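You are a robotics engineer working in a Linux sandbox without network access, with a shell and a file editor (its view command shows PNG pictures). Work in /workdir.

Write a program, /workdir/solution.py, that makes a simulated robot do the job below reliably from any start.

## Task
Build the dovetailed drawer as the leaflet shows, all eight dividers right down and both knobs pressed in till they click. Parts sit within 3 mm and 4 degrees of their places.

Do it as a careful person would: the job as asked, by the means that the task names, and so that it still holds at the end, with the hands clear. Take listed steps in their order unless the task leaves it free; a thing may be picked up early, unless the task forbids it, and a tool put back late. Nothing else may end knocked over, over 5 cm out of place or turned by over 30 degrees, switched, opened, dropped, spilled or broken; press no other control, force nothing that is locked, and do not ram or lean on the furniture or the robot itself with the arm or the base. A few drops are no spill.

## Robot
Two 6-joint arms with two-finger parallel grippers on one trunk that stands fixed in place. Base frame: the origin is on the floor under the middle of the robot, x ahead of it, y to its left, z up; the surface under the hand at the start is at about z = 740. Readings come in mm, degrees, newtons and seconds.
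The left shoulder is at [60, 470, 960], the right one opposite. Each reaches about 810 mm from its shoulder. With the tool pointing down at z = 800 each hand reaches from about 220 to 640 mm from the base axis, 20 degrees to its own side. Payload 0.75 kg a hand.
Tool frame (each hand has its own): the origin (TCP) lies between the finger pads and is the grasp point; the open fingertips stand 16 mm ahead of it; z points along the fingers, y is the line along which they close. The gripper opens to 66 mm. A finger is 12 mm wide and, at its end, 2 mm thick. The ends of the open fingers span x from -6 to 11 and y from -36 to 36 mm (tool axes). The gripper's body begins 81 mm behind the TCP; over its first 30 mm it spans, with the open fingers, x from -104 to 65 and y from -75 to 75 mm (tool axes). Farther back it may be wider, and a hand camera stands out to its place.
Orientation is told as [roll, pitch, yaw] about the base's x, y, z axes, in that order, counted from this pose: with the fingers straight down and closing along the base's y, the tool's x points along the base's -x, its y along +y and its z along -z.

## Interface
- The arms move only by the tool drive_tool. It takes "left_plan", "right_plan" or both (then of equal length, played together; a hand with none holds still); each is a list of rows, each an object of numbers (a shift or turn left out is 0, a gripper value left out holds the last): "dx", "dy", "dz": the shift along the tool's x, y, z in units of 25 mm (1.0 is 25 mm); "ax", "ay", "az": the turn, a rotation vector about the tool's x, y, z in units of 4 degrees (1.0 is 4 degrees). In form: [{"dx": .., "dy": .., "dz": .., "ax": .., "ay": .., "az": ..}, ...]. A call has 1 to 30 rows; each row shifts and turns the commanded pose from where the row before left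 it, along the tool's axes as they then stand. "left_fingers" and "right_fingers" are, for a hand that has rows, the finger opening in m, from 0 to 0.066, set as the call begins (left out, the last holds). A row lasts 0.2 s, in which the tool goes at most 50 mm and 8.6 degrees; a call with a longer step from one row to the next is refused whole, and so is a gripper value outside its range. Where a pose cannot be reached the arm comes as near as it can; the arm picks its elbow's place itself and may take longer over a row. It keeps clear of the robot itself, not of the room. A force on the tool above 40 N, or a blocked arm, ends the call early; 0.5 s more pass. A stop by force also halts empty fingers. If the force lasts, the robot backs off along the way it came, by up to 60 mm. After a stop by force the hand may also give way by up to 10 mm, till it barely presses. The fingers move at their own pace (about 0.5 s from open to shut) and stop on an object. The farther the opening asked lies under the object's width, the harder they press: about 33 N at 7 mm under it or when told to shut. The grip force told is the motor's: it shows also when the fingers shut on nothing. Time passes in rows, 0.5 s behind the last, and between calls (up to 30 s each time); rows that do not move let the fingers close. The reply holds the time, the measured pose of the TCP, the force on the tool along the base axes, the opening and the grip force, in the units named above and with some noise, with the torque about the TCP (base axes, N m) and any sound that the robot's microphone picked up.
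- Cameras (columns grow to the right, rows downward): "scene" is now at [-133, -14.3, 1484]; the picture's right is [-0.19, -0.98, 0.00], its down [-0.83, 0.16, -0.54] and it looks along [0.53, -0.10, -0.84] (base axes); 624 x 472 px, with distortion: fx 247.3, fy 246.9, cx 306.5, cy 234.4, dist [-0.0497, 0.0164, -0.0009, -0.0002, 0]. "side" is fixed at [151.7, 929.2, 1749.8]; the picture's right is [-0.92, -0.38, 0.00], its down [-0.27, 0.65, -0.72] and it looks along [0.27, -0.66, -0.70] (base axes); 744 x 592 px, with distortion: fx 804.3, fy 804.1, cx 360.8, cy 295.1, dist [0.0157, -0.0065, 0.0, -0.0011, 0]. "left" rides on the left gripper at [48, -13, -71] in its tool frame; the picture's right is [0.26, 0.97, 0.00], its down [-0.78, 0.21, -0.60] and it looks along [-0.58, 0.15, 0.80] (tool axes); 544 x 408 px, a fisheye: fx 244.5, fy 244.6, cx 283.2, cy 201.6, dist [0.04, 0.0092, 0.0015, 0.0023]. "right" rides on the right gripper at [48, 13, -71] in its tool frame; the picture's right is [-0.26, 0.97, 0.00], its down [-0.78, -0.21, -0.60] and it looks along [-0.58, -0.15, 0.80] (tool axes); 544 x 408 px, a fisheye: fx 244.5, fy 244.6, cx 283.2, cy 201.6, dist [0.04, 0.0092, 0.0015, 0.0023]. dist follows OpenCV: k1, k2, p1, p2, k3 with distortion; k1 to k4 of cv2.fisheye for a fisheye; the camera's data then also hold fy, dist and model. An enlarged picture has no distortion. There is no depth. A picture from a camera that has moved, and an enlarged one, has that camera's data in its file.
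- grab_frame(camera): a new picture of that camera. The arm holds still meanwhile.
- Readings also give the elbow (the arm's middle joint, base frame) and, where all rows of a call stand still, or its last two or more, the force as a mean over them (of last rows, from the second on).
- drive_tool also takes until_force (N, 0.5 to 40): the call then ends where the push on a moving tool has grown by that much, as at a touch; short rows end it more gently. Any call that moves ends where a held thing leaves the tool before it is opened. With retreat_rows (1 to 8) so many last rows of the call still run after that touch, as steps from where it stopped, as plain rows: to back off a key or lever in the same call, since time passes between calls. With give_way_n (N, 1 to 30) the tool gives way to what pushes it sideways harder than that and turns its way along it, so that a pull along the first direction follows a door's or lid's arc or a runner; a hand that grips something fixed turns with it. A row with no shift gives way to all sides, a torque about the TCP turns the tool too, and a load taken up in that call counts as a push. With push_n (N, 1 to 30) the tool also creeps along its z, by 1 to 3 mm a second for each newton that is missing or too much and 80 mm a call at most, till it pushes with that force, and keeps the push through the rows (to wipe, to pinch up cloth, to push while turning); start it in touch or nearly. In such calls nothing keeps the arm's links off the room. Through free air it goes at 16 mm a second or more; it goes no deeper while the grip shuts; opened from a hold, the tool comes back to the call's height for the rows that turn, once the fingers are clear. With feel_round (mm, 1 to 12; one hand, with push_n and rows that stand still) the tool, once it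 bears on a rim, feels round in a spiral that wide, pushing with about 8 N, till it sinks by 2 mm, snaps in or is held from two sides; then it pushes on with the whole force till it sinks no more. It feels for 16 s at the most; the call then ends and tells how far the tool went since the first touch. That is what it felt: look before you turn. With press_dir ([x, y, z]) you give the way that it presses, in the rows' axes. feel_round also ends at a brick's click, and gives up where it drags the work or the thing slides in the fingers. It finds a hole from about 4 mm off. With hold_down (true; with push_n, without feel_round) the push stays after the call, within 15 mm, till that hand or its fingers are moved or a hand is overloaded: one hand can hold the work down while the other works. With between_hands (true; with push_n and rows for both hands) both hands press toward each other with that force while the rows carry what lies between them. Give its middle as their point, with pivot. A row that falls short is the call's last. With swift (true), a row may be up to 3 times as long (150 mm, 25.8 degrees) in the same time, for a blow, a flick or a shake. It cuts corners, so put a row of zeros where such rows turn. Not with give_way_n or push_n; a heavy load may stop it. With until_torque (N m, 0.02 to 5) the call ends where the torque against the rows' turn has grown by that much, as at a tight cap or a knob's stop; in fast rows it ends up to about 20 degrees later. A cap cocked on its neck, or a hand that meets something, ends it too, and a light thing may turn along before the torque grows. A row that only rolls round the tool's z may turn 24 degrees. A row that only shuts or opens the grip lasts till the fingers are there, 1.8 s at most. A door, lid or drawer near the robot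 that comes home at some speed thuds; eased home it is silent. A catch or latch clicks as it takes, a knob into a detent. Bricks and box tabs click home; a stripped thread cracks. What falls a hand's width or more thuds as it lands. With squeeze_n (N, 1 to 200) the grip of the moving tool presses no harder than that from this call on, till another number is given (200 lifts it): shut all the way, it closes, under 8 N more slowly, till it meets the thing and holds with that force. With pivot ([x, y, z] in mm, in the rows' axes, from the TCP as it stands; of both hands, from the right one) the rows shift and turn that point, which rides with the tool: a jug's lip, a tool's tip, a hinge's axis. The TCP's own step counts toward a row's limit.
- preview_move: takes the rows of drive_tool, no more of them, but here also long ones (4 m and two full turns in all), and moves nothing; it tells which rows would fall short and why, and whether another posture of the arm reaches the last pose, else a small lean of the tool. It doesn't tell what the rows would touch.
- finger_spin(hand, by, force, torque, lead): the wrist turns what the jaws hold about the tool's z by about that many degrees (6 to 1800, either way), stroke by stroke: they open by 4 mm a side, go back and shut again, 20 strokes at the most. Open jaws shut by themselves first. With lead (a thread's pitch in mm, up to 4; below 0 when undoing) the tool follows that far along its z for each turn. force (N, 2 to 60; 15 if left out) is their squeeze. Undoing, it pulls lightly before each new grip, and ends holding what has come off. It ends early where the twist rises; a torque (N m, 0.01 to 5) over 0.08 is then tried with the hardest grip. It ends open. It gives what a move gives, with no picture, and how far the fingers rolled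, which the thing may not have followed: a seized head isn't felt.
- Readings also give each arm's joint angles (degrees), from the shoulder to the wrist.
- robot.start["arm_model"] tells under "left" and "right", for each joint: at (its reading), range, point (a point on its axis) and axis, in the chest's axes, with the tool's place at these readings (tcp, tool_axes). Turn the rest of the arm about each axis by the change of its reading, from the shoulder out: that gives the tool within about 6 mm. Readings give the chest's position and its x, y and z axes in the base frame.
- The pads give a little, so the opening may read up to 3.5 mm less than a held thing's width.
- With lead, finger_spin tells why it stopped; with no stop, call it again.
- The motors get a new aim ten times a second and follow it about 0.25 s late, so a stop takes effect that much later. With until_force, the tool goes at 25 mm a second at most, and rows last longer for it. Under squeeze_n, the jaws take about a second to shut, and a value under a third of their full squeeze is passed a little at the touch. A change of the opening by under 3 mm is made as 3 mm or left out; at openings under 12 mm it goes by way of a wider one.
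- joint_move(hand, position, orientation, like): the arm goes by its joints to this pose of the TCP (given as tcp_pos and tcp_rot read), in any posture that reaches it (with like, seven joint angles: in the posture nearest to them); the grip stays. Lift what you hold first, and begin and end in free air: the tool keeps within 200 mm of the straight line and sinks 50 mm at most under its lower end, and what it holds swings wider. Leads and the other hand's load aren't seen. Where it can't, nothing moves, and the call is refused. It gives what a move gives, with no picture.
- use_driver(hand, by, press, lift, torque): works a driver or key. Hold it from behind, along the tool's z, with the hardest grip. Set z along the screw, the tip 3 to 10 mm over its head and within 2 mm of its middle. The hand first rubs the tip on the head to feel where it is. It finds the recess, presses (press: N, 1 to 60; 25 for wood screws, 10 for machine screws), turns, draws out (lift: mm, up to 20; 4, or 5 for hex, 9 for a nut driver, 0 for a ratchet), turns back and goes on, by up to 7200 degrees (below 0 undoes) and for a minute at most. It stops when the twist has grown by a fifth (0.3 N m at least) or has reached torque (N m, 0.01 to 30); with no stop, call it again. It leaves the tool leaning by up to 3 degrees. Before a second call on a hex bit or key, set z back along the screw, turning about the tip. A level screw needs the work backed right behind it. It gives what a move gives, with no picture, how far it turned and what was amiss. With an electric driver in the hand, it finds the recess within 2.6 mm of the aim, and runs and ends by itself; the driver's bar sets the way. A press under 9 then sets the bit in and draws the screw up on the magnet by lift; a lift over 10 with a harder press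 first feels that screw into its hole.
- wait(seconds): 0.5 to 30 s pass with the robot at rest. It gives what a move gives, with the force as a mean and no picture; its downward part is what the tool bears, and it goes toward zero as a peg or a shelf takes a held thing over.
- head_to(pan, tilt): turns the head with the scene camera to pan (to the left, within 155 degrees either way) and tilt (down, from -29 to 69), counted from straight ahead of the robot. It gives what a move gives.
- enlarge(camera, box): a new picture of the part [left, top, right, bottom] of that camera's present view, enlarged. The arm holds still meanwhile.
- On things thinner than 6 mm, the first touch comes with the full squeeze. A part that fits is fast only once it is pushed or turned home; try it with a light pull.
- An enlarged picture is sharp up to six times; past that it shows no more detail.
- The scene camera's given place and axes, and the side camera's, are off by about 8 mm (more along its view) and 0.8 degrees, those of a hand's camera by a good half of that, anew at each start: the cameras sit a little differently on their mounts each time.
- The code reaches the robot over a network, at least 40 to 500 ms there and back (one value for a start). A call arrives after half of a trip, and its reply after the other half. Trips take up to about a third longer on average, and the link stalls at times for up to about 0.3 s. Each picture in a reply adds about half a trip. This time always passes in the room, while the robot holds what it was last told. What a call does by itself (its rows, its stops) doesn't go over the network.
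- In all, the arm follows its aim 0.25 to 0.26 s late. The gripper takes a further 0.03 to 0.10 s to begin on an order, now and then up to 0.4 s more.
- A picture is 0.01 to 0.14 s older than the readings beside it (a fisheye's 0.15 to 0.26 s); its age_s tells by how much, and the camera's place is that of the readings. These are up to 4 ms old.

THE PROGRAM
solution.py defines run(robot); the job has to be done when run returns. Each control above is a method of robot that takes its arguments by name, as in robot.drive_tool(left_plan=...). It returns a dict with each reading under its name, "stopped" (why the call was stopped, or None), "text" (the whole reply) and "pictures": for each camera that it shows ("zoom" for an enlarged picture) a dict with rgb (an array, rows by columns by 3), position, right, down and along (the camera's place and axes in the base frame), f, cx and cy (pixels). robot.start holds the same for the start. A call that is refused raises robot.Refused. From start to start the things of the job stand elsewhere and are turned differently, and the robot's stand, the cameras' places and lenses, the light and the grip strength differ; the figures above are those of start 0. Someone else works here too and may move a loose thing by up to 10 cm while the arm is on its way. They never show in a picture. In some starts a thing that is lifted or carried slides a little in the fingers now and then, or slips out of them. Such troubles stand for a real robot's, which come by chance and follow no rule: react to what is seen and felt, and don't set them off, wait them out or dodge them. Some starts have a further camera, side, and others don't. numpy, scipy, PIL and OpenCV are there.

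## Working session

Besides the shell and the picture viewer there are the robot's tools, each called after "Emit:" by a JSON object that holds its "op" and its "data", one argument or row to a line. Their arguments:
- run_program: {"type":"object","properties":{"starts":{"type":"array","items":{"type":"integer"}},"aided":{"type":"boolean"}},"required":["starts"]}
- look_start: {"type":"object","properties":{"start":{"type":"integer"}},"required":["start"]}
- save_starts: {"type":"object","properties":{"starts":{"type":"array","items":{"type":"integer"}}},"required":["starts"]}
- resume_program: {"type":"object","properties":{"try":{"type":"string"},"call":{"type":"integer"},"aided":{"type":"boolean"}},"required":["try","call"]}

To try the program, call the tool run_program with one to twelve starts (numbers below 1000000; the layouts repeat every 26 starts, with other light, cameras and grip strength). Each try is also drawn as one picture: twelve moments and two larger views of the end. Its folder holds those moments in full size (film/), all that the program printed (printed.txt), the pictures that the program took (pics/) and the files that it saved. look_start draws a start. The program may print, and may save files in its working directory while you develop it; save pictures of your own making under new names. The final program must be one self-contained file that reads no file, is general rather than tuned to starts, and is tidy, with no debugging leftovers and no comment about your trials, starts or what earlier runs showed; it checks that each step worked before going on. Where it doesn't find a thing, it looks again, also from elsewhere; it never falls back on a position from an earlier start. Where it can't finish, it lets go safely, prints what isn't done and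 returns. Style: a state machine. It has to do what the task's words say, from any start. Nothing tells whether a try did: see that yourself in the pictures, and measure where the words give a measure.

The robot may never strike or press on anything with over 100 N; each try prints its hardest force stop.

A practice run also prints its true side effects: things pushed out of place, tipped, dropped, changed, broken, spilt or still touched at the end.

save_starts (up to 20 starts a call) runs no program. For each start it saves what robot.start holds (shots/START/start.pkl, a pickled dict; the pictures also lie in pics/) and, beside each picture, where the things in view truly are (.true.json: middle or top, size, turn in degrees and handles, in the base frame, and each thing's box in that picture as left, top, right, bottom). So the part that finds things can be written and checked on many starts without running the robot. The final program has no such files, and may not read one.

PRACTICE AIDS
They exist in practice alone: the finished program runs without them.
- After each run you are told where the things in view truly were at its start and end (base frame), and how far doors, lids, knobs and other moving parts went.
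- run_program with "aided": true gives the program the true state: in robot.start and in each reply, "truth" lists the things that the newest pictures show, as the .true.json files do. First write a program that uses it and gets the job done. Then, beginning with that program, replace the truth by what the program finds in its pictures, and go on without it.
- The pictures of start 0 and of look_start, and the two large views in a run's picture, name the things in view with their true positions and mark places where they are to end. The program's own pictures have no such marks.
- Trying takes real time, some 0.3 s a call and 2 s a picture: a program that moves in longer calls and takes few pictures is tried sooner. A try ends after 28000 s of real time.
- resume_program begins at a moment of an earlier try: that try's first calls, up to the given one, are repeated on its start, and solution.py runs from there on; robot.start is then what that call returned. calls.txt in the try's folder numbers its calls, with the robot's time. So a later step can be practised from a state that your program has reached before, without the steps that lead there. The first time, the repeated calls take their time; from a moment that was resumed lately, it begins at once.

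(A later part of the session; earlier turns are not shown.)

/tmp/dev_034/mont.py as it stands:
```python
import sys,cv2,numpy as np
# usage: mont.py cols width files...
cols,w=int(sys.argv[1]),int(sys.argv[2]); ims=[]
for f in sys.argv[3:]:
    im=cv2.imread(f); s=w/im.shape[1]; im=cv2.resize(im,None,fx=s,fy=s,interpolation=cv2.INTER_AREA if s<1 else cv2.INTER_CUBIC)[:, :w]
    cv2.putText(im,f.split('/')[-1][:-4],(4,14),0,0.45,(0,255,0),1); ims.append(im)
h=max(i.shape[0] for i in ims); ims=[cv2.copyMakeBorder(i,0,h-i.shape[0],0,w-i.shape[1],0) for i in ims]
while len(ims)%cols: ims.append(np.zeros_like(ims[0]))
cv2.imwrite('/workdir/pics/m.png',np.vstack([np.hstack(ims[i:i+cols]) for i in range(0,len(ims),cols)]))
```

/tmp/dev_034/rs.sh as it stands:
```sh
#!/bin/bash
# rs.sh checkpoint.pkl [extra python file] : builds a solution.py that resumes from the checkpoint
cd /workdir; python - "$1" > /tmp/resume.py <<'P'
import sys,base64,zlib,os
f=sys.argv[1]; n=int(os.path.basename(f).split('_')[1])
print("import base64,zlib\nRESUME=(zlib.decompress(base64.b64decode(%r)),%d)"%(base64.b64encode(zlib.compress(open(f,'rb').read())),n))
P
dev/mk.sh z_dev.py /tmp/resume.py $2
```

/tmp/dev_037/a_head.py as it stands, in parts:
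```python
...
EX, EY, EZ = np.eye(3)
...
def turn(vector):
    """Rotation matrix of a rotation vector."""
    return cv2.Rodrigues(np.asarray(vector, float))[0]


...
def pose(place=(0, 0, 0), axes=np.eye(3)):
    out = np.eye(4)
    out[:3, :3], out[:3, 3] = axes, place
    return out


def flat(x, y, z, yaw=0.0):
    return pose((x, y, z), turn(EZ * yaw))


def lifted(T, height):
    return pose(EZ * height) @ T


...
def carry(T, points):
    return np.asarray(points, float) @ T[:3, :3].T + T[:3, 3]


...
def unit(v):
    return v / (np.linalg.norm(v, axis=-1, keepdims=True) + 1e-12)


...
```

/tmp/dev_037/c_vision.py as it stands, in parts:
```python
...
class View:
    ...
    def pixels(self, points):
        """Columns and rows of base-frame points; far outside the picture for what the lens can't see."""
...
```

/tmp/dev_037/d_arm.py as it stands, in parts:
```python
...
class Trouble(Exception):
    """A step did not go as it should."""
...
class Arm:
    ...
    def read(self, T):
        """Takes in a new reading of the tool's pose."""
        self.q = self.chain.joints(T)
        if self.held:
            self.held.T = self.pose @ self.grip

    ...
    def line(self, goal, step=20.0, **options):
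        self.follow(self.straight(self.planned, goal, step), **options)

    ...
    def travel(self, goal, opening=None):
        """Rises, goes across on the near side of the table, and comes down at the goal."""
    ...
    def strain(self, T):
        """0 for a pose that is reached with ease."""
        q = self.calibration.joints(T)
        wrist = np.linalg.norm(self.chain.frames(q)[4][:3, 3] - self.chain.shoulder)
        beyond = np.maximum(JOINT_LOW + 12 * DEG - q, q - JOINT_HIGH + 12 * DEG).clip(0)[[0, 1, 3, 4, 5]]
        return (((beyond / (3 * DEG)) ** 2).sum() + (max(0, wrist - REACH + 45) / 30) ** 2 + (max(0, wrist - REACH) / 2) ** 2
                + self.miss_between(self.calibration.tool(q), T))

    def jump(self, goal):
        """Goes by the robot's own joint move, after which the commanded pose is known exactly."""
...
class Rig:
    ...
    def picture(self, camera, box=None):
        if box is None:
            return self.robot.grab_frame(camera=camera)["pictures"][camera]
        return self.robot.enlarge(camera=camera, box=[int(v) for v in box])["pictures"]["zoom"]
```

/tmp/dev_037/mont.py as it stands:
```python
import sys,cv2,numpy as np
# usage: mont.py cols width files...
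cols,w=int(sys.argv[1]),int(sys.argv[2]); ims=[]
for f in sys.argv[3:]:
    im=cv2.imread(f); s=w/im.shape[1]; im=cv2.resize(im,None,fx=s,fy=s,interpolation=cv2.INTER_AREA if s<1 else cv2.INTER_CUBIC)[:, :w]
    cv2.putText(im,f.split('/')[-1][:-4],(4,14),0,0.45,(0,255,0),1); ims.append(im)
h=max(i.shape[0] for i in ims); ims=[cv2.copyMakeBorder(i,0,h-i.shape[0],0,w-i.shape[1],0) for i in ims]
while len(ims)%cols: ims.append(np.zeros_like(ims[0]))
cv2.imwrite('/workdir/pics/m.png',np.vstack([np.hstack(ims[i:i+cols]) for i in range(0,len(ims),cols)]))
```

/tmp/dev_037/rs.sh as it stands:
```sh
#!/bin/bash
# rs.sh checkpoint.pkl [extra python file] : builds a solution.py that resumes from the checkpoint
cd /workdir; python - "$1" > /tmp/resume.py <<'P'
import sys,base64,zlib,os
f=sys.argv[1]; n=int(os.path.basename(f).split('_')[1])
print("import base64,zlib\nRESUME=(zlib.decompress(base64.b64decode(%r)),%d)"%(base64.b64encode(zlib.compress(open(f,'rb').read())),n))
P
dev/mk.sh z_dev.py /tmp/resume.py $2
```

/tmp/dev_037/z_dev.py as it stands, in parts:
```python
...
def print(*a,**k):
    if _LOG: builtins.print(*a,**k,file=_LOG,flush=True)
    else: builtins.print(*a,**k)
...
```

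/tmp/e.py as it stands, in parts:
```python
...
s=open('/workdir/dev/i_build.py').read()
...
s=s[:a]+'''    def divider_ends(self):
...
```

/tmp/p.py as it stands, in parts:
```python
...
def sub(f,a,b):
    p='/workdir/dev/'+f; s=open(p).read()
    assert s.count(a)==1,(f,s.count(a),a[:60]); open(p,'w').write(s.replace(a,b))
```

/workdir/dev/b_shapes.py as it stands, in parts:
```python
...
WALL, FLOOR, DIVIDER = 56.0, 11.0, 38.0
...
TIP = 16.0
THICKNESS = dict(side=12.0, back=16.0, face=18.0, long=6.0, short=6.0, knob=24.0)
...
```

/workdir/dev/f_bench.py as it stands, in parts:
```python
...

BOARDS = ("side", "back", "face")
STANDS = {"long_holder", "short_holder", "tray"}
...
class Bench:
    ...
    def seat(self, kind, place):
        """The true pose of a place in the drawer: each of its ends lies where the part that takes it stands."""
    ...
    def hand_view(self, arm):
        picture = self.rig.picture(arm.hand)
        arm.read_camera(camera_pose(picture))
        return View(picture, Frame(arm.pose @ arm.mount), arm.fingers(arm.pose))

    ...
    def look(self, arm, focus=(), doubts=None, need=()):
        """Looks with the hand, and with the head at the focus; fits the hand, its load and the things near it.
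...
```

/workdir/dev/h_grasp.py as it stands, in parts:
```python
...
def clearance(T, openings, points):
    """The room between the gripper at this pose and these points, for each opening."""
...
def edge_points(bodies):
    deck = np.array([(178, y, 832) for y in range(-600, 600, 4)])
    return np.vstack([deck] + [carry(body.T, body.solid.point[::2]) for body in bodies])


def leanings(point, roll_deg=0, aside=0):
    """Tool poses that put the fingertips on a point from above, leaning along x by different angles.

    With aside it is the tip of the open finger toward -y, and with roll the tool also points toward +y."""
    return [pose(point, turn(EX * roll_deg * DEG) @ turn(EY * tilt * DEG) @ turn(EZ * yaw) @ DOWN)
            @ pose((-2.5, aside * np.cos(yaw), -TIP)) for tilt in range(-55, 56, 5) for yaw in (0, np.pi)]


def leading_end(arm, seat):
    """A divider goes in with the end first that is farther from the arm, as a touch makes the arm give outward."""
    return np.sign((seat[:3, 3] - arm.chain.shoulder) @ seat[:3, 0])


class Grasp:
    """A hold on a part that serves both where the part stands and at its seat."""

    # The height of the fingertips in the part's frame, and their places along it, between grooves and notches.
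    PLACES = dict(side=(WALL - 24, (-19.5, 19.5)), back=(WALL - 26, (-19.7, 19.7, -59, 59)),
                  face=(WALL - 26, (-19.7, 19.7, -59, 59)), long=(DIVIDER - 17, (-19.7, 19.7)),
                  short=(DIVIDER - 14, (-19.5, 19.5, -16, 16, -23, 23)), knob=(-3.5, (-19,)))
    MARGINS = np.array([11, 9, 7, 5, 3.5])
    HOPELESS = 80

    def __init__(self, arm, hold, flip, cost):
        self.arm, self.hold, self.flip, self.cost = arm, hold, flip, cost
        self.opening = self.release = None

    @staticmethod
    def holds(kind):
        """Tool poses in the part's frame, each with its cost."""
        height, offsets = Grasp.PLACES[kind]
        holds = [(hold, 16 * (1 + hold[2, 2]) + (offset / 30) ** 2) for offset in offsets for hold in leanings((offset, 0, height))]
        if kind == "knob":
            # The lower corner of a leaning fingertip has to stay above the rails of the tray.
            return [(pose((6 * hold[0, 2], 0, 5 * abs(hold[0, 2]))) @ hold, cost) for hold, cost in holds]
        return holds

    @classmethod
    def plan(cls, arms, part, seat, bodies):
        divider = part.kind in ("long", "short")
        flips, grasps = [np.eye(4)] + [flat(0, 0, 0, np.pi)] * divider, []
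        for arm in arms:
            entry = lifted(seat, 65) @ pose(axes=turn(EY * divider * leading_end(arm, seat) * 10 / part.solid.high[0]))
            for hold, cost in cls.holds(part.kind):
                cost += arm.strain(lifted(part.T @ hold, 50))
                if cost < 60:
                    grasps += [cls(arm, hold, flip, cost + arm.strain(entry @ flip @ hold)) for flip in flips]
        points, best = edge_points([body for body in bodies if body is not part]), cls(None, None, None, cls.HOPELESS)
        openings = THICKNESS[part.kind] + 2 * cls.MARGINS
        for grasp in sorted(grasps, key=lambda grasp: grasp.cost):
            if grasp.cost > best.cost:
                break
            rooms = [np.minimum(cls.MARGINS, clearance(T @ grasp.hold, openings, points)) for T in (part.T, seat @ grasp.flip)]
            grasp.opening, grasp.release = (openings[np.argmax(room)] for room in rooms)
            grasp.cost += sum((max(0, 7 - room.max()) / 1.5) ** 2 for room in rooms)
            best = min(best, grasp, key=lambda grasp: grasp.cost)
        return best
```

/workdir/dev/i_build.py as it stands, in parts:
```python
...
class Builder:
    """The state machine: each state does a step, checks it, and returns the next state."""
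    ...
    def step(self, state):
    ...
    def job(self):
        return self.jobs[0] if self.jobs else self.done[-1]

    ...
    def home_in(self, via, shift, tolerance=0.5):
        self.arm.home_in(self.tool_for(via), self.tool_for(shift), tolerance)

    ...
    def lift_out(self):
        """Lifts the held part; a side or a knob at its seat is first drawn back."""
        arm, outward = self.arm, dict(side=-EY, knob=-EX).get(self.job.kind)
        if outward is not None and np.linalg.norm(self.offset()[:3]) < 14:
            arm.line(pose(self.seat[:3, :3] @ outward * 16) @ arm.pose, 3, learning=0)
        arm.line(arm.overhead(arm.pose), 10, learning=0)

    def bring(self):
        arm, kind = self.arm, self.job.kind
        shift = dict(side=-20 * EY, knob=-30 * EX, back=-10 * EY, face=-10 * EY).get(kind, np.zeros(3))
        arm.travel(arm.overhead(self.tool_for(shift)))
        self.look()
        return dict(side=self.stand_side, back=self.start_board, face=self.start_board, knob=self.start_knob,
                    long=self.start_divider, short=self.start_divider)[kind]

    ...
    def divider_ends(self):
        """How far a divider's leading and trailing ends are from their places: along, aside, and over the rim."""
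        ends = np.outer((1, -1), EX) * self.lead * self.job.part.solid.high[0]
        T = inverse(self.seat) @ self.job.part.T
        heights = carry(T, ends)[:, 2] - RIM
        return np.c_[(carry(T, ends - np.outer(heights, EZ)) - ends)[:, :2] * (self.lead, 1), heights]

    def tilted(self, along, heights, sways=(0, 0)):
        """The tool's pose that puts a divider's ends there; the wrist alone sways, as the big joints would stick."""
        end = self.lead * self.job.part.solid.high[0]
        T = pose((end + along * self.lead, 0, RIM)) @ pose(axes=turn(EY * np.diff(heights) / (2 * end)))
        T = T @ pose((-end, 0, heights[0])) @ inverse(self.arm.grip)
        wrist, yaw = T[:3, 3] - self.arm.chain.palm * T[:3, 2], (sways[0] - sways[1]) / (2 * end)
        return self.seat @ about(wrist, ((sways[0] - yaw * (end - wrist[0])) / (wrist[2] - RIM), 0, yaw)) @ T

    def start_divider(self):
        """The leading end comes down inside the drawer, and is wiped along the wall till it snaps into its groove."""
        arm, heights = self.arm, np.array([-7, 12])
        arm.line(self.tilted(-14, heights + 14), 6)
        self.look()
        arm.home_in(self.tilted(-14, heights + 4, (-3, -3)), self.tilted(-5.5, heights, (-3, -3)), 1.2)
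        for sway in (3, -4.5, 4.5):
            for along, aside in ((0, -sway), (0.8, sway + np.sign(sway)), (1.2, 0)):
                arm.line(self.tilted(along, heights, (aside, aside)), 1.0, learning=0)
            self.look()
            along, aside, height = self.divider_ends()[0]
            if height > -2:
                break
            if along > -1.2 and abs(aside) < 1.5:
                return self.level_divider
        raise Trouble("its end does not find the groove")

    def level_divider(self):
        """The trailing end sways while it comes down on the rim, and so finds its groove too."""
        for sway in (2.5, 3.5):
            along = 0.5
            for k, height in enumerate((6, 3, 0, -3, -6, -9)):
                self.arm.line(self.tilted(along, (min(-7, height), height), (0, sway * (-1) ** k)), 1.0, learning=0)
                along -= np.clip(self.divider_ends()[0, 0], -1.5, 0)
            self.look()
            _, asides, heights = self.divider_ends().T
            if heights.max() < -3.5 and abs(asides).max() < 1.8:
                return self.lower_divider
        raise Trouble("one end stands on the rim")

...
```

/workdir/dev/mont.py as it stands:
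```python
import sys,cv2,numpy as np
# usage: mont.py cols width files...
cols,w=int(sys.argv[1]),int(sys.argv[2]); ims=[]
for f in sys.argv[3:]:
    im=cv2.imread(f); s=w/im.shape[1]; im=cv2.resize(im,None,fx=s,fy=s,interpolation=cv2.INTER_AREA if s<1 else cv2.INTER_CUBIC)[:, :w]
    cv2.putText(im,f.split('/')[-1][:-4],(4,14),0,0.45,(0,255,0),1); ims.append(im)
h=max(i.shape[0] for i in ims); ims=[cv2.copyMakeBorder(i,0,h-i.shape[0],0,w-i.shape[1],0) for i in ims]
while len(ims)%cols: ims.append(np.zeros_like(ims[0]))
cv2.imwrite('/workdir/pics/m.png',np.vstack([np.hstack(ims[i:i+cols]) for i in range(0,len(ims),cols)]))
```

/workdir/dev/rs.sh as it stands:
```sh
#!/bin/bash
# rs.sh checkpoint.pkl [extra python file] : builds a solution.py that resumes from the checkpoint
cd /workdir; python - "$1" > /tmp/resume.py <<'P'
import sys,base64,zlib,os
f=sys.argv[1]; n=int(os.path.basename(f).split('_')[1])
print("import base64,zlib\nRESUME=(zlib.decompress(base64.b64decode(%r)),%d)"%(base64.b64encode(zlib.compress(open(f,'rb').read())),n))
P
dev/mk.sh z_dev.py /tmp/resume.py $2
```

Emit:
{"op": "resume_program", "data": {
  "try": "037_start25",
  "call": 289
}}

```text
start 25: the program ran to its end; ended at 820 s after 140 calls; force stops 0; side effects: drawer long2 is still touched; picture: runs/040_start25/film.png
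truly, at the start (base frame, mm): oak drawer bottom middle [464.0, 20.0, 745.0], turned -18.0 degrees; dovetailed side middle [520.0, 255.0, 768.0], turned -90.0 degrees; dovetailed side middle [573.0, -154.0, 768.0], turned 93.0 degrees; ash back board middle [482.0, 213.0, 768.0], turned -2.0 degrees; walnut face board middle [578.0, -405.0, 768.0], turned -168.0 degrees; long divider middle [433.0, 368.0, 767.0], turned 3.0 degrees; long divider middle [435.0, 333.0, 767.0], turned 3.0 degrees; long divider middle [437.0, 298.0, 767.0], turned 3.0 degrees; short divider middle [370.0, -167.0, 767.0], turned 9.0 degrees; short divider middle [375.0, -202.0, 767.0], turned 9.0 degrees; short divider middle [381.0, -237.0, 767.0], turned 9.0 degrees; short divider middle [386.0, -271.0, 767.0], turned 9.0 degrees; short divider middle [392.0, -306.0, 767.0], turned 9.0 degrees; turned knob middle [539.0, -223.0, 760.0], turned -76.0 degrees; turned knob middle [554.0, -281.0, 760.0], turned -76.0 degrees; wide grooved holder middle [381.0, -237.0, 749.0], turned -81.0 degrees
truly, at the end (base frame, mm): oak drawer bottom middle [370.0, 41.0, 745.0], turned -2.0 degrees; dovetailed side middle [249.0, 44.0, 768.0], turned -2.0 degrees; dovetailed side middle [492.0, 37.0, 768.0], turned 178.0 degrees; ash back board middle [373.0, 124.0, 768.0], turned 178.0 degrees; walnut face board middle [368.0, -43.0, 768.0], turned -2.0 degrees; long divider middle [433.0, 368.0, 767.0], turned 3.0 degrees; long divider middle [435.0, 333.0, 767.0], turned 3.0 degrees; long divider middle [370.0, 7.0, 840.0], turned -180.0 degrees; short divider middle [370.0, -167.0, 767.0], turned 9.0 degrees; short divider middle [375.0, -202.0, 767.0], turned 9.0 degrees; short divider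 middle [381.0, -237.0, 767.0], turned 9.0 degrees; short divider middle [386.0, -271.0, 767.0], turned 9.0 degrees; short divider middle [392.0, -306.0, 767.0], turned 9.0 degrees; turned knob middle [309.0, -58.0, 768.0], turned -2.0 degrees; turned knob middle [427.0, -62.0, 768.0], turned -2.0 degrees; wide grooved holder middle [381.0, -237.0, 749.0], turned -81.0 degrees
ok 1 of 6
END real 288 left 8 []
```

```bash
cd /workdir; sed -n 1,34p runs/040_start25/log.txt | cut -c1-190; grep "ends\|CYCLE\|^long\|level" runs/040_start25/log.txt | sed -n 8,70p
```

```text
CYCLE 0
  start_divider
  move 290 l 3 miss [ 0.0 -0.8  1.2 -0.2  0.0  0.0] F [-8.0 14.0  0.0] w 4.8  off [-12.9  -0.9  62.7  -0.2   4.6   0.0]
  look 290 corr [ 0.0  0.5 -0.3  0.1 -0.1  0.0] sup 0.78 0.77 part 0.67/222 pl 0.56 foc 0.74 grip [ 0.0 -0.0 -0.2 -0.0 -0.2  0.0]  off [-13.0  -0.4  62.6  -0.1   4.7  -0.0] 3s
     ends [-14.0  -0.5   7.9 -14.8  -0.3  27.3]
  move 293 l 10 miss [-1.2  0.6  1.1  0.1 -0.1  0.1] F [-7.0 11.0  0.0] w 4.8  off [-6.9 -2.3 48.6 -0.6  4.6  0.1]
  move 294 l 6 miss [-1.8 -0.7  1.4 -0.0 -0.0 -0.0] F [-8.0 14.0  0.0] w 4.8  off [-1.9 -3.9 48.9 -0.7  4.6 -0.0]
  move 295 l 8 miss [-1.0 -2.4  1.7 -0.4 -0.1 -0.4] F [-7.0 12.0  0.0] w 4.8  off [-0.1  1.1 49.3  0.6  4.5 -0.4]
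  move 296 l 5 miss [-0.3 -0.7  1.6 -0.0 -0.1 -0.2] F [-7.0 12.0  2.0] w 4.8  off [ 0.8 -0.8 49.1 -0.0  4.5 -0.2]
  look 296 corr [-0.2  0.4 -0.2  0.0 -0.1  0.1] sup 0.70 0.78 part 0.63/219 pl 0.52 foc 0.70 grip [ 0.1 -0.0 -0.2 -0.1 -0.0  0.1]  off [ 0.7 -0.6 49.1 -0.1  4.4 -0.3] 3s
     ends [ 0.8 -1.3 -5.0  0.1  0.1 13.2]
  level_divider
  move 299 l 7 miss [-0.9 -0.4  1.2  0.1 -0.0 -0.3] F [ 10.0 -16.0  -4.0] w 4.8  off [-0.5  0.8 45.7  0.5  3.2 -0.9]
  move 300 l 8 miss [-0.7  0.6  0.3 -0.1 -0.1 -0.7] F [  9.0 -15.0  -3.0] w 4.8  off [ 0.1 -1.0 43.4 -0.4  2.3 -0.1]
  move 301 l 8 miss [-1.2  0.7  1.7  0.0 -0.2 -0.6] F [  8.0 -14.0  -4.0] w 4.8  off [-0.3  1.7 43.3  0.5  1.5 -1.2]
  move 302 l 8 miss [-0.6  0.4  2.5  0.0 -0.3 -0.4] F [  7.0 -15.0  -3.0] w 4.8  off [ 0.6 -1.0 42.6 -0.4  0.7  0.2]
  move 303 l 8 miss [-1.8 -1.6  3.8 -0.4 -0.1  0.2] F [ 4.0 -8.0 -5.0] w 4.8  off [-0.5 -0.6 42.4  0.0  0.1 -0.4]
  move 304 l 7 miss [-2.3  1.2  1.0  0.3  0.1 -0.8] F [-2.0  3.0  3.0] w 4.8  off [-0.8 -0.5 37.0 -0.1  0.1 -0.2]
  look 304 corr [ 0.0  0.5 -0.4  0.0 -0.1  0.1] sup 0.77 0.79 part 0.64/192 pl 0.52 foc 0.75 grip [-0.1 -0.0  0.2 -0.1 -0.0  0.1]  off [-0.6 -0.3 36.3 -0.2  0.0 -0.2] 3s
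     ends [-0.6 -0.7 -8.7 -0.6  0.2 -8.6]
  move 307 l 4 miss [-2.3 -1.9  0.2 -0.1  0.2 -0.2] F [-0.0  0.0 -6.0] w 4.8  off [-2.9 -2.5 69.2 -0.3  0.2 -0.4]
  move 309 l 5 miss [ 0.5 -0.9  1.5 -0.0  0.0 -0.1] F [-7.0 13.0  0.0] w 4.8  off [ 0.5 -0.9 70.5 -0.0  0.0 -0.1]
  look 309 corr [-0.2  0.5  0.1  0.0 -0.1 -0.0] sup 0.72 0.77 part 0.66/198 pl 0.51 foc 0.70 grip [ 0.0  0.0 -0.1  0.0 -0.2 -0.0]  off [ 0.5 -0.7 70.6  0.1  0.2 -0.1] 3s
     ends [ 0.4 -0.8 25.2  0.4 -0.5 26.0]
CYCLE 1
  start_divider
  move 312 l 4 miss [ 0.2 -1.6  0.8 -0.3 -0.3 -0.1] F [-6.0 11.0  1.0] w 4.8  off [-12.5  -1.8  62.4  -0.2   4.3  -0.1]
  look 312 corr [-0.2  0.7 -0.1  0.0  0.0 -0.0] sup 0.78 0.78 part 0.67/211 pl 0.55 foc 0.75 grip [-0.0 -0.0  0.1  0.0  0.1 -0.0]  off [-12.7  -1.1  62.2  -0.2   4.2  -0.2] 3s
     ends [-13.7  -1.5   8.6 -14.3  -0.8  25.9]
  move 315 l 10 miss [-0.9 -1.5  1.2 -0.0  0.2 -0.2] F [-7.0 14.0 -0.0] w 4.8  off [-6.6 -4.7 48.7 -0.8  4.8 -0.2]
  move 316 l 9 miss [-1.2  1.3 -1.0 -0.0  0.2 -0.0] F [-8.0 12.0  1.0] w 4.8  off [-7.1 -1.8 46.5 -0.7  4.8 -0.1]
  move 317 l 6 miss [-2.3 -1.0 -0.5 -0.3  0.2 -0.1] F [-9.0 13.0  1.0] w 4.8  off [-2.6 -4.4 47.0 -1.1  4.8 -0.1]
  move 318 l 8 miss [-1.4 -3.7 -0.6 -0.5  0.1 -0.2] F [-1.0  1.0  1.0] w 4.8  off [-0.6 -0.3 46.9  0.4  4.7 -0.2]
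  move 319 l 5 miss [ 0.3 -1.2 -0.8 -0.2  0.0  0.0] F [-3.0  3.0  4.0] w 4.8  off [ 1.4 -1.3 46.7 -0.2  4.6  0.0]
     ends [-13.7  -1.5   8.6 -14.3  -0.8  25.9]
     ends [ 1.2 -1.5 -7.2  0.5 -0.5 11.0]
     ends [  0.5  -1.6 -11.5  -0.5  -1.4  10.1]
     ends [ 0.7 -2.4 -6.6  0.1 -2.6 10.0]
long divider 1: its end does not find the groove
     ends [-0.4  0.5 24.0 -0.4  0.2 24.2]
CYCLE 2
     ends [-13.3  -2.9   8.3 -14.1  -1.9  27.4]
     ends [ 0.7 -2.5 -6.9 -0.1 -0.6 12.8]
     ends [ 1.0 -4.4 -2.1  0.5 -3.9 13.7]
     ends [ 4.3  0.6 -0.2  4.0 -1.0 11.7]
long divider 1: its end does not find the groove
     ends [  0.4   0.1  25.0   0.4   1.4  25.1]
CYCLE 3
     ends [-14.7  -1.2   9.5 -15.4  -0.4  27.3]
     ends [ 0.8 -3.4 -5.7  0.1 -1.2 12.9]
     ends [ 0.8 -4.4 -8.1 -0.0 -3.4 11.9]
     ends [ 0.9 -4.5 -2.1  0.5 -3.7 12.7]
long divider 1: its end does not find the groove
     ends [  1.1   0.2  25.0   1.2   1.2  24.5]
CYCLE 4
     ends [-14.1  -1.4   9.5 -14.8  -1.7  27.4]
     ends [-2.2 -2.1 -9.2 -3.2 -1.6 12.4]
     ends [ 2.2 -5.0 -0.8  2.0  1.1 10.9]
long divider 1: its end does not find the groove
     ends [-2.3  1.7 19.1 -2.4  1.2 26.6]
CYCLE 5
     ends [-15.1   1.3   4.6 -15.9   2.2  23.8]
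     ends [-2.4 -4.0 -8.7 -3.5 -3.7 13.3]
     ends [-1.8 -3.9 -5.6 -2.4 -2.2 11.5]
     ends [ -2.4  -2.5 -10.0  -3.5  -2.7  13.6]
long divider 1: its end does not find the groove
     ends [  1.4   1.3  26.1   1.4   0.8  24.6]
```

```bash
cd /workdir; awk '/CYCLE 3/,/CYCLE 4/' runs/040_start25/log.txt | cut -c1-175 | sed 's/ w 4.8//' | head -24;  awk '/CYCLE 5/,/END/' runs/040_start25/log.txt | cut -c1-175 | sed 's/ w 4.8//' | sed -n 6,22p
```

```text
CYCLE 3
  start_divider
  move 363 l 4 miss [-0.7 -0.8  1.7 -0.2 -0.0 -0.1] F [-4.0  6.0  1.0]  off [-13.7  -1.0  63.2  -0.2   4.6  -0.1]
  look 363 corr [-0.1  0.4  0.3  0.0 -0.0  0.0] sup 0.71 0.77 part 0.67/228 pl 0.60 foc 0.70 grip [ 0.0 -0.0  0.2 -0.0  0.2  0.0]  off [-13.6  -0.7  63.4  -0.2   4.3  -0.2] 2s
     ends [-14.7  -1.2   9.5 -15.4  -0.4  27.3]
  move 366 l 10 miss [-0.7 -0.4  0.7 -0.0 -0.1 -0.1] F [-8.0 13.0  1.0]  off [-6.3 -3.4 48.3 -0.7  4.5 -0.2]
  move 367 l 6 miss [-0.5 -1.0 -0.2 -0.1 -0.2 -0.3] F [-8.0 14.0  1.0]  off [-0.5 -4.1 47.5 -0.8  4.4 -0.3]
  move 368 l 8 miss [-0.3 -3.5  0.8 -0.6  0.0 -0.6] F [-4.0  4.0 -0.0] w 4.9  off [ 0.4 -0.1 48.3  0.3  4.6 -0.6]
  move 369 l 5 miss [-0.5 -2.3  1.1 -0.2 -0.0 -0.3] F [-6.0  8.0  2.0]  off [ 0.6 -2.6 48.6 -0.2  4.6 -0.3]
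  look 369 corr [ 0.1  0.5 -0.2  0.0 -0.0 -0.0] sup 0.72 0.78 part 0.64/226 pl 0.59 foc 0.70 grip [ 0.0 -0.0 -0.2 -0.1  0.0  0.1]  off [ 0.7 -2.3 48.6 -0.2  4.6 -0.5] 3s
     ends [ 0.8 -3.4 -5.7  0.1 -1.2 12.9]
  move 372 l 6 miss [-2.1 -0.6 -0.3 -0.2  0.1 -0.1] F [  6.0 -11.0  -4.0]  off [-2.3  3.6 47.2  0.9  4.7 -0.1]
  move 373 l 11 miss [ 0.9 -1.7 -0.2 -0.2  0.1  0.5] F [-1.0  2.0  3.0] w 4.9  off [ 1.6 -7.1 47.3 -1.5  4.7  0.4]
  move 374 l 6 miss [ 0.6 -3.1 -0.3 -0.5  0.1  0.1] F [-3.0  3.0  1.0]  off [ 1.7 -3.4 47.2 -0.5  4.7  0.1]
  look 374 corr [-0.0  0.5  0.0  0.0  0.0  0.0] sup 0.77 0.78 part 0.61/229 pl 0.56 foc 0.73 grip [-0.0  0.0  0.3  0.0 -0.2 -0.1]  off [ 0.6 -3.9 46.9 -0.5  4.9 -0.3] 3s
     ends [ 0.8 -4.4 -8.1 -0.0 -3.4 11.9]
  move 377 l 6 miss [-0.8  0.5 -0.0  0.2  0.3 -0.1] F [ 3.0 -4.0 -4.0]  off [-1.2 -3.8 47.4 -0.9  5.0 -0.1]
  move 378 l 11 miss [ 0.4 -4.1  3.7 -0.8 -0.1 -0.7] F [ 2.0 -6.0  4.0] w 4.9  off [ 1.2  0.6 51.3  0.5  4.5 -0.7]
  move 379 l 6 miss [ 0.0 -3.7  2.6 -0.6 -0.0 -0.2] F [-4.0  3.0  3.0]  off [ 1.2 -4.2 50.1 -0.6  4.6 -0.2]
  look 379 corr [-0.2  0.4 -0.1  0.0 -0.0 -0.0] sup 0.77 0.77 part 0.61/230 pl 0.55 foc 0.72 grip [-0.3  0.1  0.1  0.0  0.9 -0.2]  off [ 1.0 -4.1 50.3 -0.5  3.6 -0.2] 3s
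     ends [ 0.9 -4.5 -2.1  0.5 -3.7 12.7]
long divider 1: its end does not find the groove
  move 382 l 3 miss [ 0.8 -1.4  0.4 -0.2 -0.0 -0.1] F [ 2.0 -1.0 -6.0]  off [ 1.9 -5.6 76.8 -0.7  3.6 -0.3]
  move 384 l 5 miss [ 1.0 -0.0  0.2  0.2  0.1 -0.1] F [ 10.0 -17.0  -2.0]  off [ 1.0  0.1 69.2  0.2  0.1 -0.1]
  move 409 l 10 miss [ 0.5 -1.0  0.3 -0.0 -0.1 -0.2] F [-8.0 13.0  0.0]  off [-5.1 -4.1 47.8 -0.7  4.6 -0.2]
  move 410 l 6 miss [-1.9 -2.4  1.2 -0.0  0.0 -0.1] F [-9.0 14.0 -0.0]  off [-2.1 -5.4 48.7 -0.8  4.7 -0.2]
  move 411 l 8 miss [-1.6 -5.3  0.4 -0.8 -0.0 -0.4] F [-1.0 -3.0  3.0]  off [-0.8 -2.0 47.9  0.1  4.6 -0.4]
  move 412 l 5 miss [-2.0 -3.8  0.4 -0.2  0.3 -0.1] F [-10.0  14.0   2.0]  off [-1.0 -3.9 47.8 -0.2  4.9 -0.1]
  look 412 corr [-0.2  0.4 -0.3  0.0  0.0 -0.0] sup 0.77 0.76 part 0.61/232 pl 0.54 foc 0.71 grip [-0.1  0.1  0.1  0.0 -0.5 -0.3]  off [-2.7 -3.9 47.3 -0.1  5.4 -0.1] 3s
     ends [-2.4 -4.0 -8.7 -3.5 -3.7 13.3]
  move 415 l 6 miss [-2.2 -3.2 -0.0 -0.2  0.3 -0.3] F [  7.0 -15.0  -3.0]  off [-2.5  1.0 47.4  0.9  4.9 -0.2]
  move 416 l 11 miss [-0.6 -3.1 -0.1 -0.2  0.1  0.3] F [-10.0  15.0   1.0]  off [ 0.0 -8.6 47.4 -1.5  4.7  0.2]
  move 417 l 6 miss [-1.1 -3.7 -0.1 -0.3  0.1 -0.1] F [-4.0  5.0  0.0]  off [-0.2 -4.0 47.3 -0.3  4.8 -0.2]
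  look 417 corr [-0.0  0.3  0.0 -0.0 -0.0 -0.0] sup 0.78 0.75 part 0.59/233 pl 0.57 foc 0.71 grip [ 0.1 -0.1 -0.4  0.0  0.5  0.2]  off [-1.9 -3.1 47.9 -0.3  4.2 -0.4] 4s
     ends [-1.8 -3.9 -5.6 -2.4 -2.2 11.5]
  move 420 l 6 miss [-1.6 -2.2  0.6 -0.2  0.3 -0.1] F [-9.0 11.0  2.0]  off [-1.9 -6.8 48.1 -1.2  4.9 -0.2]
  move 421 l 11 miss [-1.2 -4.2  0.3 -0.7  0.2 -0.4] F [-8.0  8.0 -0.0]  off [-0.6  0.7 47.8  0.6  4.8 -0.4]
  move 422 l 6 miss [-1.0 -2.7  0.2 -0.2  0.3  0.0] F [-11.0  15.0   1.0]  off [-0.2 -2.8 47.7 -0.2  4.9  0.0]
  look 422 corr [-0.0  0.2 -0.2  0.0 -0.1 -0.0] sup 0.78 0.75 part 0.62/211 pl 0.54 foc 0.71 grip [-0.2  0.1  0.4  0.1 -0.9 -0.3]  off [-2.8 -2.6 46.8 -0.0  5.8  0.1] 3s
     ends [ -2.4  -2.5 -10.0  -3.5  -2.7  13.6]
long divider 1: its end does not find the groove
```

```bash
cd /workdir; cat > /tmp/y.py <<'E'
_de=Builder.look
def spy(b,tag):
    r=b.rig.right; v=b.bench.hand_view(r); uv=v.pixels(carry(b.seat,[(b.lead*116,0,45)]))[0]
    p=b.rig.picture('right',np.r_[uv-(48,36),uv+(48,36)].round())
    im=p['rgb'][:,:,::-1].copy(); cv2.putText(im,tag,(5,30),0,.9,(0,255,0),2); cv2.imwrite('spy_%04d.jpg'%b.rig.robot.n,im)
def _lk(self):
    r=_de(self)
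    if self.job.kind in('long','short'):
        print('     ends',self.divider_ends().ravel())
        if self.divider_ends()[0,0]>-9 and self.divider_ends()[0,2]<9: spy(self,str(self.divider_ends()[0]))
    return r
Builder.look=_lk
def cycle(b,state,n):
    ok=0
    for k in range(n):
        print('CYCLE',k); s=b.start_divider
        while s!=b.lower_divider and s!=b.recover:
            print(' ',s.__name__); s=b.step(s)
        ok+=s==b.lower_divider; b.job.troubles=0
        b.lift_out(); b.arm.jump(b.arm.planned); b.bring()
    builtins.print('ok',ok,'of',n)
def PATCH(b,state):
    z=unit(np.array([.3,.35,-.89])); x=np.array([.6,.65,.45]); x=unit(x-z*(x@z))
    b.rig.right.travel(pose((545,-35,858),np.c_[x,np.cross(z,x),z]),66)
    cycle(b,state,4)
E
dev/rs.sh runs/037_start25/ck_0289_start_divider.pkl /tmp/y.py
```

```text
2126 ../solution.py
```

Emit:
{"op": "resume_program", "data": {
  "try": "037_start25",
  "call": 289
}}

```text
start 25: the program ran to its end; ended at 788 s after 131 calls; force stops 0; side effects: drawer long2 is still touched; picture: runs/041_start25/film.png
truly, at the start (base frame, mm): oak drawer bottom middle [464.0, 20.0, 745.0], turned -18.0 degrees; dovetailed side middle [520.0, 255.0, 768.0], turned -90.0 degrees; dovetailed side middle [573.0, -154.0, 768.0], turned 93.0 degrees; ash back board middle [482.0, 213.0, 768.0], turned -2.0 degrees; walnut face board middle [578.0, -405.0, 768.0], turned -168.0 degrees; long divider middle [433.0, 368.0, 767.0], turned 3.0 degrees; long divider middle [435.0, 333.0, 767.0], turned 3.0 degrees; long divider middle [437.0, 298.0, 767.0], turned 3.0 degrees; short divider middle [370.0, -167.0, 767.0], turned 9.0 degrees; short divider middle [375.0, -202.0, 767.0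], turned 9.0 degrees; short divider middle [381.0, -237.0, 767.0], turned 9.0 degrees; short divider middle [386.0, -271.0, 767.0], turned 9.0 degrees; short divider middle [392.0, -306.0, 767.0], turned 9.0 degrees; turned knob middle [539.0, -223.0, 760.0], turned -76.0 degrees; turned knob middle [554.0, -281.0, 760.0], turned -76.0 degrees; wide grooved holder middle [381.0, -237.0, 749.0], turned -81.0 degrees
truly, at the end (base frame, mm): oak drawer bottom middle [364.0, 39.0, 745.0], turned -3.0 degrees; dovetailed side middle [244.0, 45.0, 768.0], turned -3.0 degrees; dovetailed side middle [486.0, 32.0, 768.0], turned 177.0 degrees; ash back board middle [369.0, 122.0, 768.0], turned 177.0 degrees; walnut face board middle [361.0, -46.0, 768.0], turned -3.0 degrees; long divider middle [433.0, 368.0, 767.0], turned 3.0 degrees; long divider middle [435.0, 333.0, 767.0], turned 3.0 degrees; long divider middle [364.0, 3.0, 842.0], turned 178.0 degrees; short divider middle [370.0, -167.0, 767.0], turned 9.0 degrees; short divider middle [375.0, -202.0, 767.0], turned 9.0 degrees; short divider middle [381.0, -237.0, 767.0], turned 9.0 degrees; short divider middle [386.0, -271.0, 767.0], turned 9.0 degrees; short divider middle [392.0, -306.0, 767.0], turned 9.0 degrees; turned knob middle [301.0, -59.0, 768.0], turned -3.0 degrees; turned knob middle [419.0, -66.0, 768.0], turned -3.0 degrees; leaflet middle [781.0, -1.0, 873.0], turned -88.0 degrees
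ok 2 of 4
END real 288 left 8 []
```

```bash
cd /workdir; d=$(ls -d runs/* | tail -1); grep "ends\|CYCLE\|^long\|level" $d/log.txt; python dev/mont.py 4 380 $d/spy_*.jpg
```

```text
CYCLE 0
     ends [-13.9   0.1   5.1 -14.9   0.3  27.8]
     ends [ 1.2 -1.7 -6.5  0.4 -1.2 12.7]
     ends [ 0.8 -2.1 -8.2 -0.0 -3.0 12.3]
     ends [ 1.1 -2.4 -4.7  0.6 -2.1 10.9]
long divider 1: its end does not find the groove
     ends [  0.1   0.9  25.4   0.1   1.7  23.6]
CYCLE 1
     ends [-13.7  -1.8   7.2 -14.5  -1.2  26.0]
     ends [ 1.4 -1.8 -6.6  0.7 -0.4 10.7]
     ends [ 0.9 -1.8 -9.7  0.0 -1.9  9.9]
     ends [ 0.9 -1.4 -7.3  0.1 -0.6 11.5]
  level_divider
     ends [-0.4 -0.8 -9.9 -0.4  0.2 -9.3]
     ends [ 0.9 -0.9 25.0  0.9 -0.6 26.1]
CYCLE 2
     ends [-14.1  -0.6   8.5 -14.7  -1.6  26.7]
     ends [ 0.5 -1.5 -7.5 -0.3 -0.8 11.9]
  level_divider
     ends [-0.5 -1.7 -8.1 -0.5  0.2 -9.5]
     ends [ 0.5  0.3 23.7  0.5 -0.4 26.8]
CYCLE 3
     ends [-13.9   1.7   6.9 -14.5   1.0  24.7]
     ends [ 0.7 -3.4 -5.7  0.1 -0.7 12.5]
     ends [ -2.9  -3.1 -14.8  -4.2  -2.3   9.4]
     ends [-2.8 -1.9 -6.8 -3.7 -1.9 13.7]
long divider 1: its end does not find the groove
     ends [  1.9   0.4  29.5   1.8   2.2  24.2]
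```

View /workdir/pics/m.png

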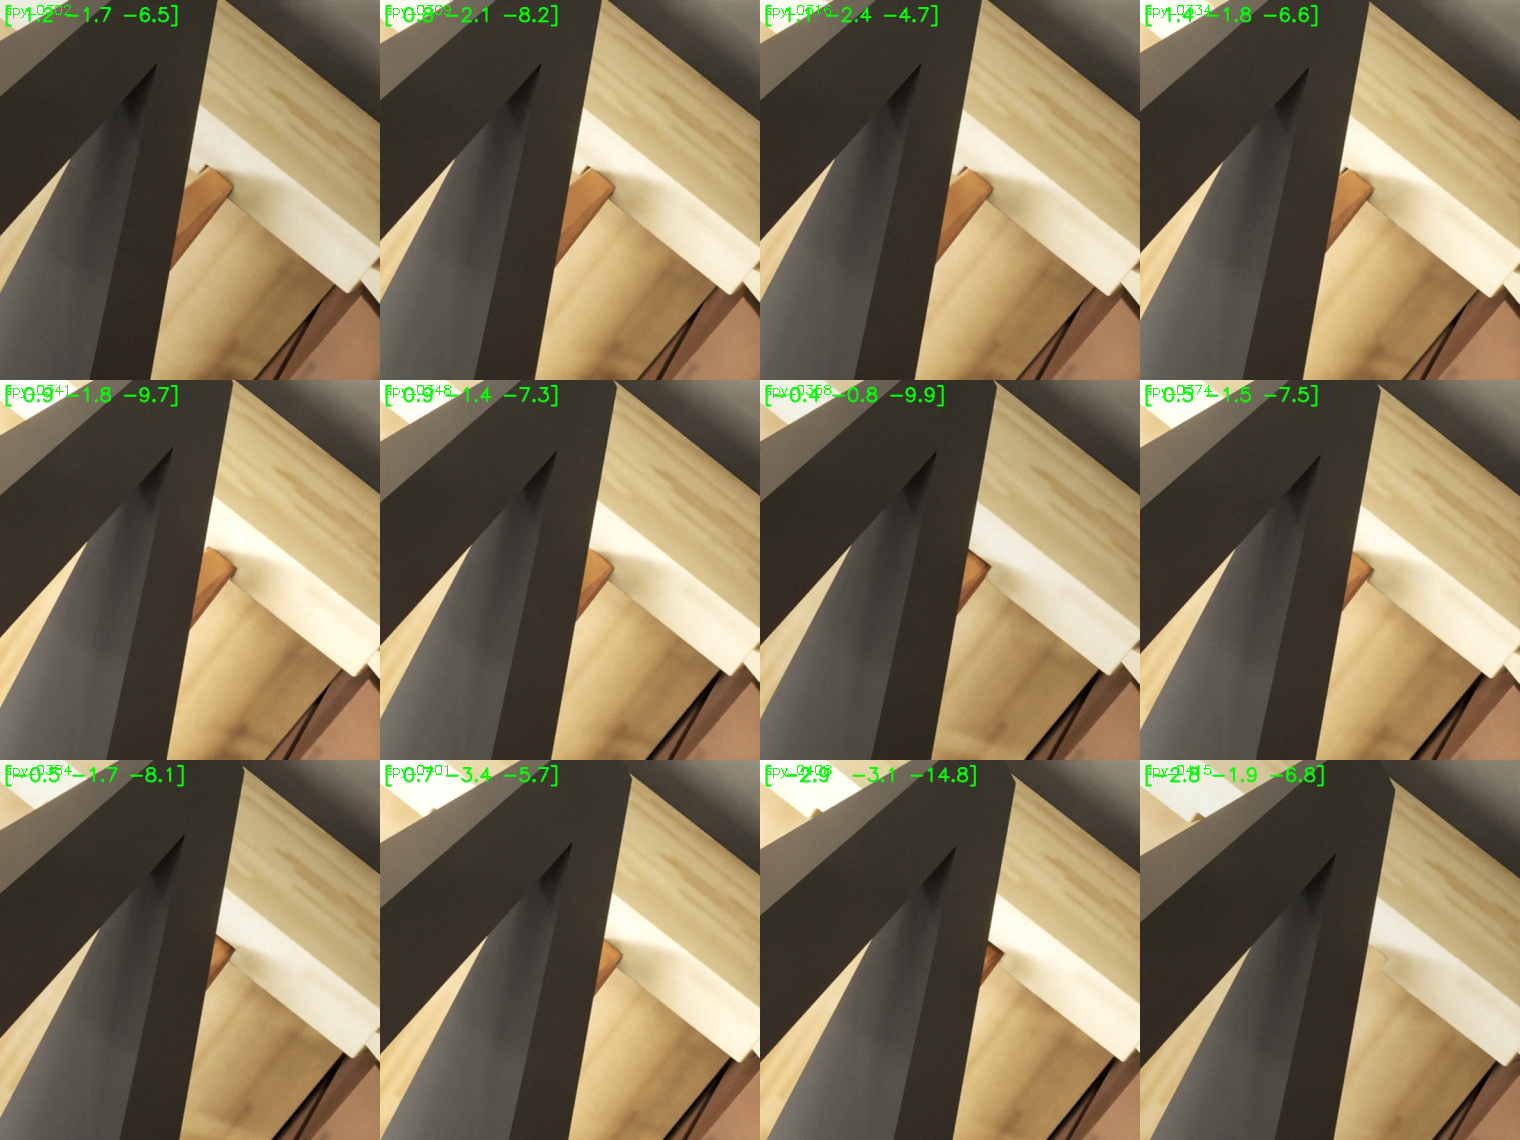

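```bash
cd /workdir; cat > /tmp/e.py <<'E'
exec(open('/tmp/p.py').read())
sub('i_build.py','''        arm, heights = self.arm, np.array([-7, 12])
        arm.line(self.tilted(-14, heights + 14), 6)
        self.look()
        arm.home_in(self.tilted(-14, heights + 4, (-3, -3)), self.tilted(-5.5, heights, (-3, -3)), 1.2)
        for sway in (3, -4.5, 4.5):
            for along, aside in ((0, -sway), (0.8, sway + np.sign(sway)), (1.2, 0)):
                arm.line(self.tilted(along, heights, (aside, aside)), 1.0, learning=0)
            self.look()
            along, aside, height = self.divider_ends()[0]
            if height > -2:
                break
            if along > -1.2 and abs(aside) < 1.5:
                return self.level_divider
        raise Trouble("its end does not find the groove")
''','''        arm, heights, aside = self.arm, np.array([-7, 12]), -2.5
        arm.line(self.tilted(-14, heights + 14), 6)
        self.look()
        arm.home_in(self.tilted(-14, heights + 4, [aside] * 2), self.tilted(-5.5, heights, [aside] * 2), 1.2)
        arm.line(self.tilted(0, heights, [aside] * 2), 1.0, learning=0)
        for goal in (3, -4.5, 4.5):
            for _ in range(2):
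                if (goal - self.divider_ends()[0, 1]) * np.sign(goal) > 0.8:
                    aside = np.clip(aside + goal - self.divider_ends()[0, 1], -9, 9)
                    arm.line(self.tilted(0.6, heights, [aside] * 2), 1.0, learning=0)
            arm.line(self.tilted(0.6, heights, [self.divider_ends()[0, 1] - np.sign(goal)] * 2), 1.0, learning=0)
            self.look()
            along, aside, height = self.divider_ends()[0]
            if height > -2:
                break
            if along > -1.5:
                return self.level_divider
        raise Trouble("its end does not find the groove")
''')
sub('i_build.py','''            _, asides, heights = self.divider_ends().T
            if heights.max() < -3.5 and abs(asides).max() < 1.8:''','''            _, asides, heights = self.divider_ends().T
            if heights.max() < -3.5 and abs(asides[1]) < 2:''')
s=open('/workdir/dev/h_grasp.py').read()
a=s.index('class Grasp:')
s=s[:a]+'''class Grasp:
    """A hold on a part that serves both where the part stands and at its seat."""

    # The height of the fingertips in the part's frame, and their places along it, between grooves and notches.
    PLACES = dict(side=(WALL - 24, (-19.5, 19.5)), back=(WALL - 26, (-19.7, 19.7, -59, 59)),
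                  face=(WALL - 26, (-19.7, 19.7, -59, 59)), long=(DIVIDER - 17, (-19.7, 19.7, -59, 59)),
                  short=(DIVIDER - 14, (-19.5, 19.5, -16, 16, -23, 23)), knob=(-3.5, (-19,)))
    MARGINS = np.array([11, 9, 7, 5, 3.5])
    HOPELESS = 80

    def __init__(self, arm, hold, flip, cost):
        self.arm, self.hold, self.flip, self.cost = arm, hold, flip, cost
        self.opening = self.release = None

    @staticmethod
    def holds(kind):
        """Tool poses in the part's frame, each with its cost."""
        height, offsets = Grasp.PLACES[kind]
        holds = [(hold, 16 * (1 + hold[2, 2]) + (offset / 30) ** 2 * (kind in BOARDS))
                 for offset in offsets for hold in leanings((offset, 0, height))]
        if kind == "knob":
            # The lower corner of a leaning fingertip has to stay above the rails of the tray.
            return [(pose((6 * hold[0, 2], 0, 5 * abs(hold[0, 2]))) @ hold, cost) for hold, cost in holds]
        return holds

    @staticmethod
    def seat_cost(arm, part, seat, hold):
        """The strain over the seat. A divider comes tilted, and its leading end should be in the hand camera's view."""
        if part.kind not in DIVIDERS:
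            return arm.strain(lifted(seat @ hold, 65))
        end = leading_end(arm, seat) * part.solid.high[0]
        distance = abs(end - carry(hold, EZ * TIP)[0])
        unseen = 6 * (hold[0, 0] * end < 0 or distance > 65) + distance / 40
        return arm.strain(lifted(seat, 65) @ pose(axes=turn(EY * 10 / end)) @ hold) + unseen

    @classmethod
    def plan(cls, arms, part, seat, bodies):
        flips, grasps = [np.eye(4)] + [flat(0, 0, 0, np.pi)] * (part.kind in DIVIDERS), []
        for arm in arms:
            for hold, cost in cls.holds(part.kind):
                cost += arm.strain(lifted(part.T @ hold, 50))
                if cost < 60:
                    grasps += [cls(arm, hold, flip, cost + cls.seat_cost(arm, part, seat, flip @ hold)) for flip in flips]
        points, best = edge_points([body for body in bodies if body is not part]), cls(None, None, None, cls.HOPELESS)
        openings = THICKNESS[part.kind] + 2 * cls.MARGINS
        for grasp in sorted(grasps, key=lambda grasp: grasp.cost):
            if grasp.cost > best.cost:
                break
            rooms = [np.minimum(cls.MARGINS, clearance(T @ grasp.hold, openings, points)) for T in (part.T, seat @ grasp.flip)]
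            grasp.opening, grasp.release = (openings[np.argmax(room)] for room in rooms)
            grasp.cost += sum((max(0, 7 - room.max()) / 1.5) ** 2 for room in rooms)
            best = min(best, grasp, key=lambda grasp: grasp.cost)
        return best
'''
open('/workdir/dev/h_grasp.py','w').write(s)
sub('f_bench.py','BOARDS = ("side", "back", "face")','BOARDS, DIVIDERS = ("side", "back", "face"), ("long", "short")')
E
python /tmp/e.py; cat > /tmp/ends.py <<'E'
_de=Builder.look
def _lk(self):
    r=_de(self)
    if self.job.kind in('long','short'): print('     ends',self.divider_ends().ravel())
    return r
Builder.look=_lk
E
cat /tmp/ends.py >> dev/z_dev.py; ls runs/037_start25/ck_02[5-8]*; dev/rs.sh $(ls runs/037_start25/ck_*_choose.pkl | tail -1) /tmp/x.py; ls runs/037_start25/ck_*_choose.pkl | tail -1
```

```text
runs/037_start25/ck_0260_release.pkl
runs/037_start25/ck_0262_check.pkl
runs/037_start25/ck_0264_pinch_knob.pkl
runs/037_start25/ck_0272_check.pkl
runs/037_start25/ck_0274_choose.pkl
runs/037_start25/ck_0274_reach.pkl
runs/037_start25/ck_0279_take.pkl
runs/037_start25/ck_0285_bring.pkl
runs/037_start25/ck_0289_start_divider.pkl
2121 ../solution.py
runs/037_start25/ck_0274_choose.pkl
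```

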